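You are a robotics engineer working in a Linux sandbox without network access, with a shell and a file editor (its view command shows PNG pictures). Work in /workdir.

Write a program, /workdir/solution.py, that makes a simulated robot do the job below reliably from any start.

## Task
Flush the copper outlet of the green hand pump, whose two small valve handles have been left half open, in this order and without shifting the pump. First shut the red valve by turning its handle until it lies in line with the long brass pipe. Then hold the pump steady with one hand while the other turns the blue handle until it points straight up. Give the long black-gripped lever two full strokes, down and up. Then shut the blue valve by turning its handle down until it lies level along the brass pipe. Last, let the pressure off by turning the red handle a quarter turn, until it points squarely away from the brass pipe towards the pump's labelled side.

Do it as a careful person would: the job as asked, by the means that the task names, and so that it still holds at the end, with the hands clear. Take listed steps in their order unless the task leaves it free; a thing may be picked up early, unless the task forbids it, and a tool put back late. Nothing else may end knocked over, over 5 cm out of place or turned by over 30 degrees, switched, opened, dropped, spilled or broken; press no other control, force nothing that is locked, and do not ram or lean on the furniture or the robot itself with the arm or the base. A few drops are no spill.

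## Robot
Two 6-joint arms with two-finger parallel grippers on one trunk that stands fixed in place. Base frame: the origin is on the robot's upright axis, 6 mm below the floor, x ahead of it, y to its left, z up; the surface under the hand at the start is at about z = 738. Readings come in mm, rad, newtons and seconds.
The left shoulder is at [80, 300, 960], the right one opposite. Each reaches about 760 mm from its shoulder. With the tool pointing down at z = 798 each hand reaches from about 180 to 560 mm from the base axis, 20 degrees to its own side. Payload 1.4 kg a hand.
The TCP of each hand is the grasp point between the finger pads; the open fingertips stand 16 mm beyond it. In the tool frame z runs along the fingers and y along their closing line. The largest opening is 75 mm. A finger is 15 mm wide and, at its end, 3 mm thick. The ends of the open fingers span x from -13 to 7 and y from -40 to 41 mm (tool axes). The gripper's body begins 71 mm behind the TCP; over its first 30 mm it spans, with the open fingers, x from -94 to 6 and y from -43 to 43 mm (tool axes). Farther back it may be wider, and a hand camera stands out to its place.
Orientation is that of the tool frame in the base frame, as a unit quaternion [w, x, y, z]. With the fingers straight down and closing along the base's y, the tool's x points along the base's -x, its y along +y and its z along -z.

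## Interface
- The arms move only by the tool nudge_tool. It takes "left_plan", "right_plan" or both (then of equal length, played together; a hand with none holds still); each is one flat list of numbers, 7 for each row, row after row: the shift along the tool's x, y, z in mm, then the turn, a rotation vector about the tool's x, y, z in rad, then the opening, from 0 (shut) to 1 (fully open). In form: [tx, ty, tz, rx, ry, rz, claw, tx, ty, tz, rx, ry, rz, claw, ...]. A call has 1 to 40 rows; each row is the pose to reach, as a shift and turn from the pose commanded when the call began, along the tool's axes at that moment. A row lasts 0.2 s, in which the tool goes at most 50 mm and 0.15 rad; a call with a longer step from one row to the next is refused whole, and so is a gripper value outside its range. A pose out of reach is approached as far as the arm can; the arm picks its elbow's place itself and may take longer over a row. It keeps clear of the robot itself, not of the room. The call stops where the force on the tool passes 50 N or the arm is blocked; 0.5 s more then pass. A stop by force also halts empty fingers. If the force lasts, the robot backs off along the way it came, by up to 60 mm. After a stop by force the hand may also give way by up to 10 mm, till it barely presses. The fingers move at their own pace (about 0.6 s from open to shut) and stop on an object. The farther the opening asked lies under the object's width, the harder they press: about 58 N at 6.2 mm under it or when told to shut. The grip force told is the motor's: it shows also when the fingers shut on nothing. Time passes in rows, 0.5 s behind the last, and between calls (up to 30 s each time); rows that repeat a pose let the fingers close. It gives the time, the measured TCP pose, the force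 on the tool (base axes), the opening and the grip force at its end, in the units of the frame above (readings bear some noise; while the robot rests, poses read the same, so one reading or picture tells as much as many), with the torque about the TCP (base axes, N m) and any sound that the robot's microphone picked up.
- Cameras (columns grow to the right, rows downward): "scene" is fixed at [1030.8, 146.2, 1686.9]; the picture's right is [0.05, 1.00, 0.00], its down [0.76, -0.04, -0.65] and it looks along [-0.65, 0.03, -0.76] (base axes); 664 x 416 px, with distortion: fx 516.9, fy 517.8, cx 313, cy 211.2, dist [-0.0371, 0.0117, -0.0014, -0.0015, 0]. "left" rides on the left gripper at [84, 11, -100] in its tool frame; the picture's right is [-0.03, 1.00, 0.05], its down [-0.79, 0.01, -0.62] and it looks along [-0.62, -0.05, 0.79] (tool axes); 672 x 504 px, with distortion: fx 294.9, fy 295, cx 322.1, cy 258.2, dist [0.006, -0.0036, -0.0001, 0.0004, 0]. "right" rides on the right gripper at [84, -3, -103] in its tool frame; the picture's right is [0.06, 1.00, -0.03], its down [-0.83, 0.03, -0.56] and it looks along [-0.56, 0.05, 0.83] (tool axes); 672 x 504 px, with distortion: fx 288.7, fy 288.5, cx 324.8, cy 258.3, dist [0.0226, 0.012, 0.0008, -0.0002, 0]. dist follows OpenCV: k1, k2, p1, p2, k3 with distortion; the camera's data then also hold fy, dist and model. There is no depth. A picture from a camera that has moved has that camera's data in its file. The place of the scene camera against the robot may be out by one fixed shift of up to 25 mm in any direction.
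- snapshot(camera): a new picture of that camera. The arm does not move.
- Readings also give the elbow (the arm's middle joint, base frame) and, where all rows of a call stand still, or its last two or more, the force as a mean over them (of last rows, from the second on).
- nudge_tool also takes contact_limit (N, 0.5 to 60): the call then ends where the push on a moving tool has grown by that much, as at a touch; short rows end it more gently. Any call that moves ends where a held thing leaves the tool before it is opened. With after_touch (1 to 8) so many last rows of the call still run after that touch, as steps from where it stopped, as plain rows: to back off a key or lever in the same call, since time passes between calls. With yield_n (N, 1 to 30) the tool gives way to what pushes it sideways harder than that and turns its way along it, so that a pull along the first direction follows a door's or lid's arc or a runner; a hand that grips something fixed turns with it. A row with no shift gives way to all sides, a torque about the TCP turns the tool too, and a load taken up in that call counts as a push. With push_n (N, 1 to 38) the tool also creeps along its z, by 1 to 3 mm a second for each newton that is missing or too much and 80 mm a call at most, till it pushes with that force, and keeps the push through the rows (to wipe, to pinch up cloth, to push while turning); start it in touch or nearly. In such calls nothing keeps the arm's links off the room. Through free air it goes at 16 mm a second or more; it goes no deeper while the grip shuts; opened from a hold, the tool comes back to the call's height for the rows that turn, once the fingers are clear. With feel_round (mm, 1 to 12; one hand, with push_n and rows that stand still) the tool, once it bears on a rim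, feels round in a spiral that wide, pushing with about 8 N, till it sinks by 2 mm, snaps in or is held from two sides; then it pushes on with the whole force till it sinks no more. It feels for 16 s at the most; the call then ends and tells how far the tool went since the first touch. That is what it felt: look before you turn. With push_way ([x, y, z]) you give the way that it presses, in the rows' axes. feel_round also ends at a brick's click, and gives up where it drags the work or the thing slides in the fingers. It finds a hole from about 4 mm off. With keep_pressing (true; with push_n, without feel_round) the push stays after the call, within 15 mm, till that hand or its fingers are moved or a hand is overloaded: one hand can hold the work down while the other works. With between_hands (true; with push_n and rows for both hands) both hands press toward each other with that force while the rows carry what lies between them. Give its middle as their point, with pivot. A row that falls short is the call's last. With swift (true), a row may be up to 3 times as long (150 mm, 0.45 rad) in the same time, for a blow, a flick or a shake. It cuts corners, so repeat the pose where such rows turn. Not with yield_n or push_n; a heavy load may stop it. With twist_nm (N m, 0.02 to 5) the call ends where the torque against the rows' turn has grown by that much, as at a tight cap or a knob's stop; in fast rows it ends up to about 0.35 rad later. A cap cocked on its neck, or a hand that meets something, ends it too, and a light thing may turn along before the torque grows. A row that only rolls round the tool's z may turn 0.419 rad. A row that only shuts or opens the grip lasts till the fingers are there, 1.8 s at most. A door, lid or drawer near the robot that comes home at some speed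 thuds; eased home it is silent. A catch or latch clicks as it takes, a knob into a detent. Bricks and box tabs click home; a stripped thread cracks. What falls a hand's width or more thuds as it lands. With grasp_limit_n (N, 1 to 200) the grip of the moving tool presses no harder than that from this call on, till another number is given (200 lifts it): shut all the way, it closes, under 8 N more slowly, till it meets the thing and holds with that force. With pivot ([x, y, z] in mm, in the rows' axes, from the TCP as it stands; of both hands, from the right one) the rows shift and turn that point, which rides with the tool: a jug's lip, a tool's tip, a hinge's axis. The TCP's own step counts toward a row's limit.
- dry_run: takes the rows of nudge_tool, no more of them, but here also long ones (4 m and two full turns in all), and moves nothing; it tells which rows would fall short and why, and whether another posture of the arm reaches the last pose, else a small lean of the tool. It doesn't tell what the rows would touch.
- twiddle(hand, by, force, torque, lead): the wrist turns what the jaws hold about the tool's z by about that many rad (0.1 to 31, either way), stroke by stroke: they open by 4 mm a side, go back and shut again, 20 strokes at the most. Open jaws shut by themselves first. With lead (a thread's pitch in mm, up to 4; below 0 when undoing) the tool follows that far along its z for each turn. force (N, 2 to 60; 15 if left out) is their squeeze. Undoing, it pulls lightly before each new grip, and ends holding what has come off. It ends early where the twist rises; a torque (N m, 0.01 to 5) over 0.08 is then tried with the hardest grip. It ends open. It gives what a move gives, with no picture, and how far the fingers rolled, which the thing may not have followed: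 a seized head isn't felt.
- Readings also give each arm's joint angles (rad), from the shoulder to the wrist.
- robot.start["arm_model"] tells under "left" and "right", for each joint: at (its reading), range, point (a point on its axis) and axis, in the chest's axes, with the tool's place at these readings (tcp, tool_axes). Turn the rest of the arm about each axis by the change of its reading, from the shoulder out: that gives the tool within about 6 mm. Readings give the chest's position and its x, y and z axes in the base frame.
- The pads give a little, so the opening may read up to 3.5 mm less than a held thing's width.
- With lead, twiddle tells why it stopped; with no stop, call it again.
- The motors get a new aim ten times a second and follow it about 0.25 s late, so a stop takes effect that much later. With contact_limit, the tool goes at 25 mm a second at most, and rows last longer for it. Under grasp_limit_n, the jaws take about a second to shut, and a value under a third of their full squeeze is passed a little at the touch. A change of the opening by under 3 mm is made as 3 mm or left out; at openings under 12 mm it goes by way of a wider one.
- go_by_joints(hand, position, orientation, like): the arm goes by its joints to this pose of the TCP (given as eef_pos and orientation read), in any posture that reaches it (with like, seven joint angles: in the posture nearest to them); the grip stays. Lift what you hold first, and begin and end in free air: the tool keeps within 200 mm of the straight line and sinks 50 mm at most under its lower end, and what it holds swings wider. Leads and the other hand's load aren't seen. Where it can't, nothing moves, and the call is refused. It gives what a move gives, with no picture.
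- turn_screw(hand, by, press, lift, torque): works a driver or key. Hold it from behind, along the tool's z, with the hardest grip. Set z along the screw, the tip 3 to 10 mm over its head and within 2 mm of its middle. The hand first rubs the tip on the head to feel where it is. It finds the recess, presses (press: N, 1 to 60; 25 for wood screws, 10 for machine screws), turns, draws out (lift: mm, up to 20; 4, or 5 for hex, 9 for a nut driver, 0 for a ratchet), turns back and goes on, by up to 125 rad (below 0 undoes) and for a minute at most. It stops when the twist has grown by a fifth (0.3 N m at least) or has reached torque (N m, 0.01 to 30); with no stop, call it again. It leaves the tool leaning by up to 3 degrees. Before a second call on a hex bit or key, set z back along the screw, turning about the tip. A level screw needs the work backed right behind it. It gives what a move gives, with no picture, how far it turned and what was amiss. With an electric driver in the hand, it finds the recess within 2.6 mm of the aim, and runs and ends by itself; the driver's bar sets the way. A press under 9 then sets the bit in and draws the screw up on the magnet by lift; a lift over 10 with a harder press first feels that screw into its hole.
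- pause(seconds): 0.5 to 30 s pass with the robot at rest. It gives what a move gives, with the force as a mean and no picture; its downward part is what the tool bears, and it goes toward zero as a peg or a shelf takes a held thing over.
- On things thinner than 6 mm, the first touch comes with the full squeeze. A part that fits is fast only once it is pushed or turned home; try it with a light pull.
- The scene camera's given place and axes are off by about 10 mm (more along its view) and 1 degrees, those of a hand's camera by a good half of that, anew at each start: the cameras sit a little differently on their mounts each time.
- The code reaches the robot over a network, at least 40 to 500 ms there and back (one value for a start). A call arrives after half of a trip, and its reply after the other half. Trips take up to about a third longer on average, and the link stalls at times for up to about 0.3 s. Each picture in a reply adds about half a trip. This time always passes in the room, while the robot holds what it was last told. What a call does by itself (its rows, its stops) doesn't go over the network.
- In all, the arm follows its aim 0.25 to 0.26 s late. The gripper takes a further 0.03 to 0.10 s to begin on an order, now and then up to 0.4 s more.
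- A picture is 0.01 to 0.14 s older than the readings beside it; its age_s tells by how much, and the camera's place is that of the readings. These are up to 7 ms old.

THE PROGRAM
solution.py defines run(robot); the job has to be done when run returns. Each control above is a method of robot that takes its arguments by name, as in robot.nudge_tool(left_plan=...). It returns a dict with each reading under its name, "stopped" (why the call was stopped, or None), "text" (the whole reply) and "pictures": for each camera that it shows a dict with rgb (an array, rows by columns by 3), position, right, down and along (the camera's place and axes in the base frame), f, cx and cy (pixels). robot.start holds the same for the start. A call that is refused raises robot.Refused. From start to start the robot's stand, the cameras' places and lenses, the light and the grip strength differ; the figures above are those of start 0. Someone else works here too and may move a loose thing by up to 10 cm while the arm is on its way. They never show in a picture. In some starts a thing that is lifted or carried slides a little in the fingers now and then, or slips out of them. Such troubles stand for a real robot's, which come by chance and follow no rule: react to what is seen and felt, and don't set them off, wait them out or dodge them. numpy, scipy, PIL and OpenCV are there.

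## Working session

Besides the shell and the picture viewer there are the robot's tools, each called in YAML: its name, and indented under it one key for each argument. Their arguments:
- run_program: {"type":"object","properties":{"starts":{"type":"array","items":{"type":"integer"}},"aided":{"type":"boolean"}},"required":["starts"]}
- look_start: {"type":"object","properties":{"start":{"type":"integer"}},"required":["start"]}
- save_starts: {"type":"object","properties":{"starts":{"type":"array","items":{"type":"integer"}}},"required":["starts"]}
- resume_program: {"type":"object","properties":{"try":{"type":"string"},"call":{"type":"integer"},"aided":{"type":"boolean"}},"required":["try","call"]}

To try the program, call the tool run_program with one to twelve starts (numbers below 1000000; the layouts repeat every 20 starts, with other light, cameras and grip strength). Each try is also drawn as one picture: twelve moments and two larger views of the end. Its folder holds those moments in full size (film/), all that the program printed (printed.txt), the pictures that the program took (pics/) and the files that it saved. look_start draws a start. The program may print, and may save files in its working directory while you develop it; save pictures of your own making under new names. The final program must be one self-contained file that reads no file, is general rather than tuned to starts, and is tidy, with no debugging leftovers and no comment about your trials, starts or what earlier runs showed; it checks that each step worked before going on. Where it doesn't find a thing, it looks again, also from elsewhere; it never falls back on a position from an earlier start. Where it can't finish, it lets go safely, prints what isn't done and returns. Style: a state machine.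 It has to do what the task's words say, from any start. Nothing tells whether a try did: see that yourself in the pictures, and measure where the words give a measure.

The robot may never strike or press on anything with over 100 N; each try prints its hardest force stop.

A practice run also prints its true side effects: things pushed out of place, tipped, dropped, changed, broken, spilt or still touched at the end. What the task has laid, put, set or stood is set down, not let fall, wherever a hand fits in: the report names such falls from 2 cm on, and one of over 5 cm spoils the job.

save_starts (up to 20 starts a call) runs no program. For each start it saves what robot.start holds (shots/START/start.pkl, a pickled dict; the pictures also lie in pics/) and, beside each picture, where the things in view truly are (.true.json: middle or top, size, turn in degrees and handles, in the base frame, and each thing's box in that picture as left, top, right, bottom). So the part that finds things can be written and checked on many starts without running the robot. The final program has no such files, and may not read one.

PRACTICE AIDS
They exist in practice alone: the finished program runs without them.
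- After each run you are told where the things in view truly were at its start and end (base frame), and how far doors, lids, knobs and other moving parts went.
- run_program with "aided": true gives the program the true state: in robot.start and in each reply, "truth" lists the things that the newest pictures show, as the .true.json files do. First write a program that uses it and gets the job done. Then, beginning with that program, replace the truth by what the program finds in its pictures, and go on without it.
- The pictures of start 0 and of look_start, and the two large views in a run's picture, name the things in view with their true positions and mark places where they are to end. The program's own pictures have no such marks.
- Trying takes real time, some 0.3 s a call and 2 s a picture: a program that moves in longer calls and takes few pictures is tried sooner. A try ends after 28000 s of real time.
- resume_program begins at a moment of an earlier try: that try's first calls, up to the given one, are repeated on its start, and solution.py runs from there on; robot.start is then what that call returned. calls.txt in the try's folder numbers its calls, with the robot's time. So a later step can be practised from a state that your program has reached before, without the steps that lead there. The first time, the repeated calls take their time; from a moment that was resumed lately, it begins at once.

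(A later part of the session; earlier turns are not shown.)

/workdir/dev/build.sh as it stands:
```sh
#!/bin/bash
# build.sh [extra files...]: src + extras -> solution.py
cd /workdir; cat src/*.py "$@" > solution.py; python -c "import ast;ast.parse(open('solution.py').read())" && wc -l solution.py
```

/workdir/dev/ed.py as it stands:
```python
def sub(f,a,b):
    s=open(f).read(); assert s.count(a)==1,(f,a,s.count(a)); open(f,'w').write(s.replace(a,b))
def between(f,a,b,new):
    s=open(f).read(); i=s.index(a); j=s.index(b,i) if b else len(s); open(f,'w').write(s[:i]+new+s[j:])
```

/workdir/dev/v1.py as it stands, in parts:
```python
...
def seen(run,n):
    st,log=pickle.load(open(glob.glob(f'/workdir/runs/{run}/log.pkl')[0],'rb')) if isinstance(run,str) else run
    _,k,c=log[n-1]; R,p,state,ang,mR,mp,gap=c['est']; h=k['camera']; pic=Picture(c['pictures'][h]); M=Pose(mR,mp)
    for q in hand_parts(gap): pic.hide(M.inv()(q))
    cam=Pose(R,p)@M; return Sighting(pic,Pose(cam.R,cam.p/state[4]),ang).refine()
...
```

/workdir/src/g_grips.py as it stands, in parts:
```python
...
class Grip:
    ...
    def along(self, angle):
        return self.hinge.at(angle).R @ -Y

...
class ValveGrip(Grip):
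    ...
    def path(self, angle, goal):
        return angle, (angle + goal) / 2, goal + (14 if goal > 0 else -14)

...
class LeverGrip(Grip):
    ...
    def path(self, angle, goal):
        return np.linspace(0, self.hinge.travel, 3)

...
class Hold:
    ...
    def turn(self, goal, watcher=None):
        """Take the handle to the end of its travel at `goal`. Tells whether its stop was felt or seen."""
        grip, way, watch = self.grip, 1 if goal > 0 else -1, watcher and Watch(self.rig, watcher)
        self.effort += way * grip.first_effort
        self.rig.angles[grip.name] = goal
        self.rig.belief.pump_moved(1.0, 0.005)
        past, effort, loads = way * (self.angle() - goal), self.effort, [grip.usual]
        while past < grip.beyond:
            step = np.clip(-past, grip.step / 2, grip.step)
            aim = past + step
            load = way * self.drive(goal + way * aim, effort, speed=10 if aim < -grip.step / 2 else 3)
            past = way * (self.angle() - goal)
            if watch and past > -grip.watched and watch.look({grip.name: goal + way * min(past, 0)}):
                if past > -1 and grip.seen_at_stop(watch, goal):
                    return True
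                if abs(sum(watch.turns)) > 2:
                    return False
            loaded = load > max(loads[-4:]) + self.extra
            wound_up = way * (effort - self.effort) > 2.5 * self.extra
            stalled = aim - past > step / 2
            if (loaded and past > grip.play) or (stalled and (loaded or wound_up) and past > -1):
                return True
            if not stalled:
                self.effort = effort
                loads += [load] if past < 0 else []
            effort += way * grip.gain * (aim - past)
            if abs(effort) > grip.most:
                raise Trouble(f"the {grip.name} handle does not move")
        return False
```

run_program:
  starts: [17356,14293,1020,1]
  aided: true

```text
start 17356: the program ran to its end; ended at 432 s after 277 calls; force stops 0; side effects: none; picture: runs/033_start17356/film.png
truly, at the start (base frame, mm): red release valve middle [543.0, 87.0, 992.0], turned to 45.0 degrees (shut 0.0, open 90.0); green test pump middle [613.0, 60.0, 944.0], turned -93.0 degrees; blue stub valve middle [531.0, -79.0, 1021.0], turned to 45.0 degrees (shut 0.0, open 90.0); pump lever middle [655.0, 54.0, 1157.0], turned to -0.0 degrees (shut 0.0, open 36.0); narrow waste elbow middle [396.0, -326.0, 833.0], turned -29.0 degrees; wide waste elbow middle [470.0, -406.0, 836.0], turned -62.0 degrees; washing-up liquid middle [487.0, 383.0, 931.0], turned 48.0 degrees; swept waste tee middle [536.0, -473.0, 836.0], turned -58.0 degrees; waste pipe adaptor middle [484.0, -526.0, 835.0], turned -93.0 degrees; small loose clip left lid middle [617.0, -402.0, 818.0], turned to -0.0 degrees (shut 0.0, open 150.0); small double pipe clip middle [610.0, -427.0, 818.0], turned -69.0 degrees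; small loose clip right lid middle [633.0, -440.0, 818.0], turned to -0.0 degrees (shut 0.0, open 150.0); clear pipe clip bag middle [708.0, -271.0, 844.0], turned -93.0 degrees; large double pipe clip middle [592.0, -555.0, 819.0], turned -66.0 degrees; large clip jaw middle [604.0, -557.0, 819.0], turned to -5.0 degrees (shut -5.0, open 20.0); air admittance valve middle [534.0, -608.0, 830.0], turned -93.0 degrees
truly, at the end (base frame, mm): red release valve middle [537.0, 107.0, 992.0], turned to 90.0 degrees (shut 0.0, open 90.0); green test pump middle [613.0, 60.0, 944.0], turned -93.0 degrees; blue stub valve middle [529.0, -89.0, 995.0], turned to -0.0 degrees (shut 0.0, open 90.0); pump lever middle [655.0, 53.0, 1157.0], turned to -0.0 degrees (shut 0.0, open 36.0); pump gauge needle middle [558.0, 201.0, 1030.0], turned to 0.0 degrees (shut 0.0, open 270.0); narrow waste elbow middle [396.0, -326.0, 833.0], turned -29.0 degrees; brass blanking cap middle [560.0, 31.0, 997.0], turned -93.0 degrees; washing-up liquid middle [487.0, 383.0, 931.0], turned 48.0 degrees; pump piston middle [662.0, 170.0, 1025.0], slid to 0.0 (shut 0.0, open 44.0); wide waste elbow middle [470.0, -406.0, 836.0], turned -62.0 degrees
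truly, parts that move: red release valve turns from 0 (shut) to 90 (open) degrees: 45 at the start, -0 to 90 on the way, 90 at the end; blue stub valve turns from 0 (shut) to 90 (open) degrees: 45 at the start, -0 to 90 on the way, -0 at the end; pump lever turns from 0 (shut) to 36 (open) degrees: -0 at the start, -0 to 36 on the way, -0 at the end; small loose clip left lid turns from 0 (shut) to 150 (open) degrees: -0 at the start, -0 to -0 on the way, -0 at the end; small loose clip right lid turns from 0 (shut) to 150 (open) degrees: -0 at the start, -0 to -0 on the way, -0 at the end; large clip jaw turns from -5 (shut) to 20 (open) degrees: -5 at the start, -5 to -5 on the way, -5 at the end; pump piston slides from 0 (shut) to 44 (open) mm: 0 at the start, 0 to 42.8 on the way, 0 at the end; pump gauge needle turns from 0 (shut) to 270 (open) degrees: 0 at the start, 0 to 0 on the way, 0 at the end

start 14293: the program ran to its end; ended at 329 s after 251 calls; force stops 0; side effects: none; picture: runs/033_start14293/film.png
truly, at the start (base frame, mm): red release valve middle [609.0, 77.0, 880.0], turned to 45.0 degrees (shut 0.0, open 90.0); green test pump middle [669.0, 50.0, 837.0], turned -96.0 degrees; blue stub valve middle [590.0, -70.0, 905.0], turned to 45.0 degrees (shut 0.0, open 90.0); pump lever middle [707.0, 41.0, 1027.0], turned to -0.0 degrees (shut 0.0, open 36.0); narrow waste elbow middle [422.0, -309.0, 739.0], turned -84.0 degrees; wide waste elbow middle [519.0, -356.0, 741.0], turned -65.0 degrees; washing-up liquid middle [488.0, 342.0, 826.0], turned 49.0 degrees; waste pipe adaptor middle [524.0, -462.0, 741.0], turned -96.0 degrees; swept waste tee middle [573.0, -419.0, 741.0], turned -61.0 degrees; swept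 waste bend middle [436.0, -526.0, 742.0], turned 173.0 degrees; small clip jaw middle [641.0, -354.0, 726.0], turned to -5.0 degrees (shut -5.0, open 20.0); small double pipe clip middle [641.0, -382.0, 726.0], turned -72.0 degrees; small loose clip left lid middle [649.0, -360.0, 726.0], turned to -0.0 degrees (shut 0.0, open 150.0); valve cap middle [564.0, -538.0, 756.0], turned -96.0 degrees; small loose clip right lid middle [660.0, -395.0, 726.0], turned to -0.0 degrees (shut 0.0, open 150.0); air admittance valve middle [564.0, -538.0, 736.0], turned -96.0 degrees
truly, at the end (base frame, mm): red release valve middle [604.0, 95.0, 880.0], turned to 90.0 degrees (shut 0.0, open 90.0); green test pump middle [669.0, 50.0, 837.0], turned -96.0 degrees; blue stub valve middle [589.0, -79.0, 883.0], turned to -0.0 degrees (shut 0.0, open 90.0); pump lever middle [707.0, 41.0, 1027.0], turned to -0.0 degrees (shut 0.0, open 36.0); pump gauge needle middle [626.0, 176.0, 913.0], turned to 0.0 degrees (shut 0.0, open 270.0); washing-up liquid middle [488.0, 342.0, 826.0], turned 49.0 degrees; lid middle [627.0, 381.0, 959.0], turned 176.0 degrees; narrow waste elbow middle [422.0, -309.0, 739.0], turned -84.0 degrees; brass blanking cap middle [621.0, 26.0, 885.0], turned -96.0 degrees
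truly, parts that move: red release valve turns from 0 (shut) to 90 (open) degrees: 45 at the start, -0 to 90 on the way, 90 at the end; blue stub valve turns from 0 (shut) to 90 (open) degrees: 45 at the start, -0 to 90 on the way, -0 at the end; pump lever turns from 0 (shut) to 36 (open) degrees: -0 at the start, -0 to 36 on the way, -0 at the end; small clip jaw turns from -5 (shut) to 20 (open) degrees: -5 at the start, -5 to -5 on the way, -5 at the end; small loose clip left lid turns from 0 (shut) to 150 (open) degrees: -0 at the start, -0 to -0 on the way, -0 at the end; small loose clip right lid turns from 0 (shut) to 150 (open) degrees: -0 at the start, -0 to -0 on the way, -0 at the end; pump gauge needle turns from 0 (shut) to 270 (open) degrees: 0 at the start, 0 to 0 on the way, 0 at the end; pump piston slides from 0 (shut) to 39 (open) mm: 0 at the start, 0 to 38 on the way, 0 at the end

start 1020: the program ran to its end; ended at 410 s after 266 calls; force stops 0; side effects: none; picture: runs/033_start1020/film.png
truly, at the start (base frame, mm): red release valve middle [568.0, 215.0, 902.0], turned to 45.0 degrees (shut 0.0, open 90.0); green test pump middle [634.0, 200.0, 858.0], turned -85.0 degrees; blue stub valve middle [579.0, 65.0, 927.0], turned to 45.0 degrees (shut 0.0, open 90.0); pump lever middle [672.0, 199.0, 1050.0], turned to -0.0 degrees (shut 0.0, open 36.0); narrow waste elbow middle [461.0, -205.0, 758.0], turned -25.0 degrees; wide waste elbow middle [565.0, -234.0, 761.0], turned -54.0 degrees; cream cleaner flip lid middle [440.0, 515.0, 940.0], turned to -0.0 degrees (shut 0.0, open 150.0); cream cleaner middle [440.0, 515.0, 837.0], turned 37.0 degrees; waste pipe adaptor middle [592.0, -339.0, 760.0], turned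 -85.0 degrees; brass blanking cap middle [590.0, 166.0, 906.0], turned -85.0 degrees; swept waste bend middle [540.0, -436.0, 761.0], turned -136.0 degrees; pump piston middle [662.0, 304.0, 931.0], slid to 0.0 (shut 0.0, open 39.0); swept waste tee middle [632.0, -286.0, 761.0], turned -50.0 degrees; large push-fit coupler collet middle [476.0, -531.0, 756.0], slid to -0.0 (shut 0.0, open 1.0); large push-fit coupler collar middle [491.0, -526.0, 756.0], turned to -0.0 degrees (shut 0.0, open 90.0); large push-fit coupler middle [509.0, -519.0, 756.0], turned 18.0 degrees
truly, at the end (base frame, mm): red release valve middle [561.0, 233.0, 902.0], turned to 90.0 degrees (shut 0.0, open 90.0); green test pump middle [635.0, 199.0, 858.0], turned -86.0 degrees; blue stub valve middle [576.0, 57.0, 904.0], turned to -0.0 degrees (shut 0.0, open 90.0); pump lever middle [673.0, 197.0, 1050.0], turned to -0.0 degrees (shut 0.0, open 36.0); pump gauge needle middle [570.0, 318.0, 935.0], turned to 0.0 degrees (shut 0.0, open 270.0); brass blanking cap middle [590.0, 167.0, 906.0], turned -86.0 degrees; cream cleaner flip lid middle [440.0, 515.0, 940.0], turned to -0.0 degrees (shut 0.0, open 150.0); narrow waste elbow middle [461.0, -205.0, 758.0], turned -25.0 degrees; pump piston middle [666.0, 302.0, 931.0], slid to 0.0 (shut 0.0, open 39.0); wide waste elbow middle [565.0, -234.0, 761.0], turned -54.0 degrees
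truly, parts that move: red release valve turns from 0 (shut) to 90 (open) degrees: 45 at the start, -0 to 90 on the way, 90 at the end; blue stub valve turns from 0 (shut) to 90 (open) degrees: 45 at the start, -0 to 90 on the way, -0 at the end; pump lever turns from 0 (shut) to 36 (open) degrees: -0 at the start, -0 to 36 on the way, -0 at the end; cream cleaner flip lid turns from 0 (shut) to 150 (open) degrees: -0 at the start, -0 to -0 on the way, -0 at the end; pump piston slides from 0 (shut) to 39 (open) mm: 0 at the start, 0 to 38.5 on the way, 0 at the end; large push-fit coupler collet slides from 0 (shut) to 1 (open) mm: -0 at the start, -0 to -0 on the way, -0 at the end; large push-fit coupler collar turns from 0 (shut) to 90 (open) degrees: -0 at the start, -0 to -0 on the way, -0 at the end; large push-fit coupler collar turns from 0 (shut) to 90 (open) degrees: -0 at the start, -0 to -0 on the way, -0 at the end

start 1: the program ran to its end; ended at 438 s after 269 calls; force stops 0; side effects: none; picture: runs/033_start1/film.png
truly, at the start (base frame, mm): red release valve middle [589.0, 53.0, 969.0], turned to 45.0 degrees (shut 0.0, open 90.0); green test pump middle [658.0, 31.0, 922.0], turned -89.0 degrees; blue stub valve middle [588.0, -108.0, 996.0], turned to 45.0 degrees (shut 0.0, open 90.0); pump lever middle [699.0, 27.0, 1128.0], turned to -0.0 degrees (shut 0.0, open 36.0); furniture polish can middle [482.0, -263.0, 894.0], turned -142.0 degrees; lid middle [482.0, -263.0, 989.0], turned -142.0 degrees; narrow waste elbow middle [449.0, -462.0, 815.0], turned -17.0 degrees; small clip jaw middle [666.0, 290.0, 832.0], turned to -5.0 degrees (shut -5.0, open 20.0); front right small clip lid middle [675.0, 290.0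, 839.0], turned to -0.0 degrees (shut 0.0, open 150.0); wide waste elbow middle [549.0, -427.0, 818.0], turned -58.0 degrees; front left small clip lid middle [672.0, 434.0, 839.0], turned to -0.0 degrees (shut 0.0, open 150.0); wide waste pipe middle [483.0, 596.0, 815.0], turned -89.0 degrees; back right small clip lid middle [715.0, 290.0, 839.0], turned to -0.0 degrees (shut 0.0, open 150.0); long plastic pipe middle [713.0, 363.0, 830.0], turned -89.0 degrees; back left small clip lid middle [712.0, 435.0, 839.0], turned to -0.0 degrees (shut 0.0, open 150.0); pipe clip board middle [740.0, 363.0, 816.0], turned -89.0 degrees
truly, at the end (base frame, mm): red release valve middle [581.0, 72.0, 969.0], turned to 90.0 degrees (shut 0.0, open 90.0); green test pump middle [657.0, 31.0, 922.0], turned -90.0 degrees; blue stub valve middle [586.0, -117.0, 972.0], turned to -0.0 degrees (shut 0.0, open 90.0); pump lever middle [698.0, 27.0, 1128.0], turned to -0.0 degrees (shut 0.0, open 36.0); lid middle [482.0, -263.0, 989.0], turned -142.0 degrees; furniture polish can middle [482.0, -263.0, 894.0], turned -142.0 degrees; pump gauge needle middle [595.0, 163.0, 1005.0], turned to 0.0 degrees (shut 0.0, open 270.0); brass blanking cap middle [608.0, 0.0, 973.0], turned -90.0 degrees; pump piston middle [698.0, 140.0, 1000.0], slid to 0.0 (shut 0.0, open 42.0); narrow waste elbow middle [449.0, -462.0, 815.0], turned -17.0 degrees
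truly, parts that move: red release valve turns from 0 (shut) to 90 (open) degrees: 45 at the start, -0 to 90 on the way, 90 at the end; blue stub valve turns from 0 (shut) to 90 (open) degrees: 45 at the start, -0 to 90 on the way, -0 at the end; pump lever turns from 0 (shut) to 36 (open) degrees: -0 at the start, -0 to 36 on the way, -0 at the end; small clip jaw turns from -5 (shut) to 20 (open) degrees: -5 at the start, -5 to -5 on the way, -5 at the end; front right small clip lid turns from 0 (shut) to 150 (open) degrees: -0 at the start, -0 to -0 on the way, -0 at the end; front left small clip lid turns from 0 (shut) to 150 (open) degrees: -0 at the start, -0 to -0 on the way, -0 at the end; back right small clip lid turns from 0 (shut) to 150 (open) degrees: -0 at the start, -0 to -0 on the way, -0 at the end; back left small clip lid turns from 0 (shut) to 150 (open) degrees: -0 at the start, -0 to -0 on the way, -0 at the end
```

```bash
cd /workdir && python dev/sum.py 033; for s in 17356 14293 1020 1; do echo == $s; grep -E "measure lever" runs/033_start$s/out.txt | awk '{printf "%s/%s ", $3,$10}'; echo; grep -E "pump \[" runs/033_start$s/out.txt | awk '{p=$0; sub(/.*pump /,"",p); if (p!=last) print substr($0,1,140); last=p}'; done
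```

```text
== 033_start1
 r=43.0 l=36.0 b=44.0
red4 at[-1,2,-1]lag8 | n15 end-11.6 true -0 ld0.8/1.1 gap16-17 z-1..2 F8 {#54 ort by 0.0 mm and 0.087 rad)} r=-1.0 R2/5 hold[-1,1,-1]lag3 51.1 R7/1
blue0 at[-1,1,0]lag6 | n10 end91.7 true 90 ld0.9/1.2 gap14-15 z-3..-0 F7 b=88.0 l=36.0
lever9 at[0,1,0]lag7 {#126 heard: thud} l=0.0 | n10 end-1.0 true 0 ld3.7/7.6 gap33-46 z-3..2 F15 l=36.0 | n11 end37.9 true 36 ld4.5/7.6 gap33-45 z1..5 F17 {#150 heard: thud} l=0.0 | n11 end-0.9 true 0 ld5.1/8.2 gap34-45 z-2..1 F17 l=36.0 | n10 end36.0 true 36 ld4.8/8.2 gap34-45 z1..4 F16 l=36.0 hold[1,0,1]lag3 50.7
blue0 at[-2,-1,1]lag4 | n17 end-4.4 true -0 ld0.9/1.2 gap14-16 z-2..1 F5 b=1.0
red10 at[-1,5,1]lag2 | n16 end94.1 true 90 ld0.8/1.2 gap14-16 z-3..4 F9 r=90.0 DONE  minmatch [0.41, 111.0] [0.5, 190.0] [0.44, 230.0]
== 033_start1020
 r=43.0 b=45.0 l=35.6
red0 at[0,1,-1]lag3 | n13 end-4.7 true -0 ld0.8/1.2 gap14-15 z-1..0 F7 r=0.0 hold[-1,0,0]lag3 47.1
blue0 at[-2,1,-1]lag6 | n10 end91.2 true 90 ld1.0/1.7 gap13-14 z-4..-2 F13 b=89.0 l=36.0
lever0 at[1,-2,0]lag5 {#120 heard: thud} l=0.0 | n11 end-0.4 true 0 ld2.0/5.0 gap33-45 z-3..1 F9 l=36.0 | n11 end37.1 true 36 ld1.4/2.8 gap33-45 z2..6 F11 {#145 heard: thud} l=0.0 | n11 end-0.5 true 0 ld2.8/3.6 gap33-45 z-2..3 F5 l=36.0 | n11 end37.9 true 36 ld1.4/2.8 gap33-46 z2..5 F11 l=36.0 hold[-1,0,1]lag3 47.1
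blue0 at[0,0,0]lag5 | n18 end-3.6 true -0 ld0.9/1.4 gap13-15 z-1..0 F8 b=1.0
red8 at[0,-1,0]lag3 W1.74 | n16 end93.6 true 90 ld0.9/1.1 gap13-16 z-4..1 F6 r=89.0 DONE  minmatch [0.39, 78.0] [0.52, 174.0] [0.47, 218.0]
== 033_start14293
 r=43.0 b=44.0 l=36.0
red0 at[1,0,-1]lag3 | n8 end-1.2 true -0 ld0.3/0.7 gap14-14 z1..4 F5 r=3.0 hold[0,0,0]lag5 46.9
blue0 at[0,1,0]lag4 | n10 end93.2 true 90 ld0.8/1.4 gap13-14 z-3..-1 F9 b=88.0 l=36.0 look#91l:NONE
lever0 at[1,1,0]lag7 {#109 heard: thud} l=0.8 l=0.0 | n11 end-2.8 true 0 ld4.0/6.0 gap33-45 z-3..1 F12 l=36.0 | n11 end36.6 true 36 ld3.0/5.4 gap33-46 z2..6 F16 {#134 heard: thud} l=1.6 l=0.0 | n11 end-2.6 true 0 ld3.6/6.3 gap33-46 z-2..2 F13 l=36.0 | n11 end37.8 true 36 ld4.1/6.1 gap33-45 z2..5 F16 l=36.0 hold[2,2,0]lag3 46.6
blue1 at[2,-1,-1]lag4 | n17 end-5.6 true -0 ld0.9/1.2 gap13-15 z-1..-0 F4 b=0.0
red8 at[0,2,1]lag7 | n14 end92.1 true 90 ld0.2/0.7 gap13-14 z2..7 F8 r=89.0 DONE  minmatch [0.37, 72.0] [0.48, 193.0] [0.42, 206.0]
== 033_start17356
 r=45.0 l=36.0 b=44.0
red0 at[0,-2,-1]lag4 | n13 end-8.1 true -0 ld0.8/1.2 gap16-18 z-2..-0 F9 r=-1.0 hold[1,1,0]lag4 52.5
blue0 at[0,-1,-1]lag3 | n9 end92.0 true 90 ld0.8/1.1 gap15-16 z-4..-1 F8 b=88.0 l=36.0
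lever0 at[0,1,0]lag3 {#118 heard: thud} l=0.0 | n10 end-0.9 true 0 ld4.2/5.4 gap33-45 z-2..1 F12 l=36.0 | n11 end37.7 true 36 ld3.6/6.4 gap33-45 z3..6 F14 {#142 heard: thud} l=0.0 | n11 end-0.8 true 0 ld4.5/7.6 gap33-45 z-3..0 F15 l=36.0 | n10 end36.1 true 36 ld4.2/6.4 gap33-45 z3..6 F15 l=36.0 hold[-1,0,0]lag3 52.6
blue1 at[0,1,0]lag3 | n23 end-8.4 true -0 ld1.0/1.3 gap15-18 z-0..1 F5 b=1.0
red8 at[0,1,1]lag5 W0.68 | n16 end95.3 true 90 ld0.9/1.1 gap15-18 z-3..5 F8 r=89.0 DONE  minmatch [0.4, 91.0] [0.47, 177.0] [0.42, 219.0]
== 17356
36.0/36 36.0/36 0.0/0 36.0/36 0.0/0 36.0/36 36.0/36 
  measure red 45.0 TRUE r 45 b 45 l 36 pump [613.0, 60.0, 944.0] -93.0
  fingers 0 15.7 [-0.3  2.1  0.3] 51.9 TRUE r 0 b 45 l 36 pump [612.0, 60.0, 944.0] -93.0
   > 76.8 76.6 u 0.89 [ 0.6 -0.9 -2.4] 15.2 [-7. -3. -1.] tq -0.82 r 0 b 74 l 36 pump [613.0, 60.0, 944.0] -92.0
   > 7.1 7.5 u -0.61 [-2.  -0.1 -0.1] 32.8 [-13.   6.  -2.] tq 0.10 r 0 b 90 l 8 pump [612.0, 60.0, 944.0] -92.0
   > 14.5 12.4 u -0.32 [-3.6 -2.3  3.8] 37.1 [ 9. -4.  3.] tq -0.04 r 0 b 90 l 13 pump [612.0, 60.0, 944.0] -93.0
  fingers 0 14.7 [-0.2 -0.6  0.4] 51.6 TRUE r 0 b 90 l 36 pump [613.0, 60.0, 944.0] -92.0
   > 34.9 35.3 u -1.13 [ 1.3  2.3 -0.2] 15.7 [ 0. -2. -0.] tq 0.80 r 0 b 38 l 36 pump [613.0, 60.0, 944.0] -93.0
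   > 1.8 2.1 u -1.23 [ 1.2  0.5 -0.3] 16.0 [-2. -1.  1.] tq 0.83 r 0 b 5 l 36 pump [612.0, 60.0, 944.0] -93.0
   > 95.2 95.3 u 1.07 [-0.1 -2.9 -2.4] 15.6 [-3.  1. 14.] tq -1.09 r 90 b -0 l 36 pump [613.0, 60.0, 944.0] -93.0
== 14293
36.0/36 36.0/36 0.8/1 0.0/0 36.0/36 1.6/2 0.0/0 36.0/36 36.0/36 
  measure red 43.0 TRUE r 45 b 45 l 36 pump [669.0, 50.0, 837.0] -96.0
== 1020
35.6/36 36.0/36 0.0/0 36.0/36 0.0/0 36.0/36 36.0/36 
  measure red 43.0 TRUE r 45 b 45 l 36 pump [634.0, 200.0, 858.0] -85.0
   > 55.2 52.1 u 0.58 [-0.1  0.4 -2.1] 14.1 [-4. -1. -0.] tq -0.91 r 0 b 52 l 36 pump [634.0, 200.0, 858.0] -84.0
   > 93.7 91.2 u 1.10 [-0.1 -0.3 -3.6] 13.3 [-9. -7. -0.] tq -1.68 r 0 b 90 l 36 pump [635.0, 200.0, 858.0] -84.0
   > 18.4 18.0 u -0.26 [-1.3 -1.8  3.9] 37.6 [11. -2.  0.] tq -0.02 r 0 b 90 l 18 pump [634.0, 200.0, 858.0] -84.0
  measure blue 1.0 TRUE r 0 b -0 l 36 pump [634.0, 200.0, 858.0] -85.0
   > 93.7 93.6 u 1.14 [-1.2 -1.  -3.3] 13.3 [-1.  0. 16.] tq -1.09 r 90 b -0 l 36 pump [635.0, 199.0, 858.0] -86.0
== 1
36.0/36 36.0/36 0.0/0 36.0/36 0.0/0 36.0/36 36.0/36 
  measure red 43.0 TRUE r 45 b 45 l 36 pump [658.0, 31.0, 922.0] -89.0
   > 14.5 14.6 u -1.18 [-0.4  3.3 -1.1] 15.5 [ 2. -1.  1.] tq 0.92 r 0 b 18 l 36 pump [657.0, 31.0, 922.0] -89.0
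   > -2.4 -2.2 u -1.21 [ 0.1  2.2 -1. ] 15.9 [ 1. -3. -0.] tq 0.87 r 0 b 1 l 36 pump [657.0, 31.0, 922.0] -90.0
```

```bash
cd /workdir && cat > /tmp/e.py <<'EOF'
import sys; sys.path.insert(0,'/workdir/dev')
from ed import sub
G='/workdir/src/g_grips.py'
sub(G,'''        """Take the handle to the end of its travel at `goal`. Tells whether its stop was felt or seen."""
''','''        """Take the handle to the end of its travel at `goal`. Tells whether its stop was felt or seen.

        The camera of the resting arm `watcher` also ends the turn if the pump comes along.
        """
''')
EOF
python /tmp/e.py && dev/build.sh && cp solution.py dev/solution_v034.py && (python -m pyflakes solution.py 2>&1 | head); awk 'length>112' solution.py | wc -l; grep -nE "open\(|pickle|truth|REC" solution.py; diff dev/solution_v020.py solution.py | grep -c '^[<>]'
```

```text
1179 solution.py
python3.13: No module named pyflakes
0
967:    RECOVER = "let go and look again"
1003:                state = State.RECOVER if self.troubles < TRIES else State.GIVE_UP
58
```

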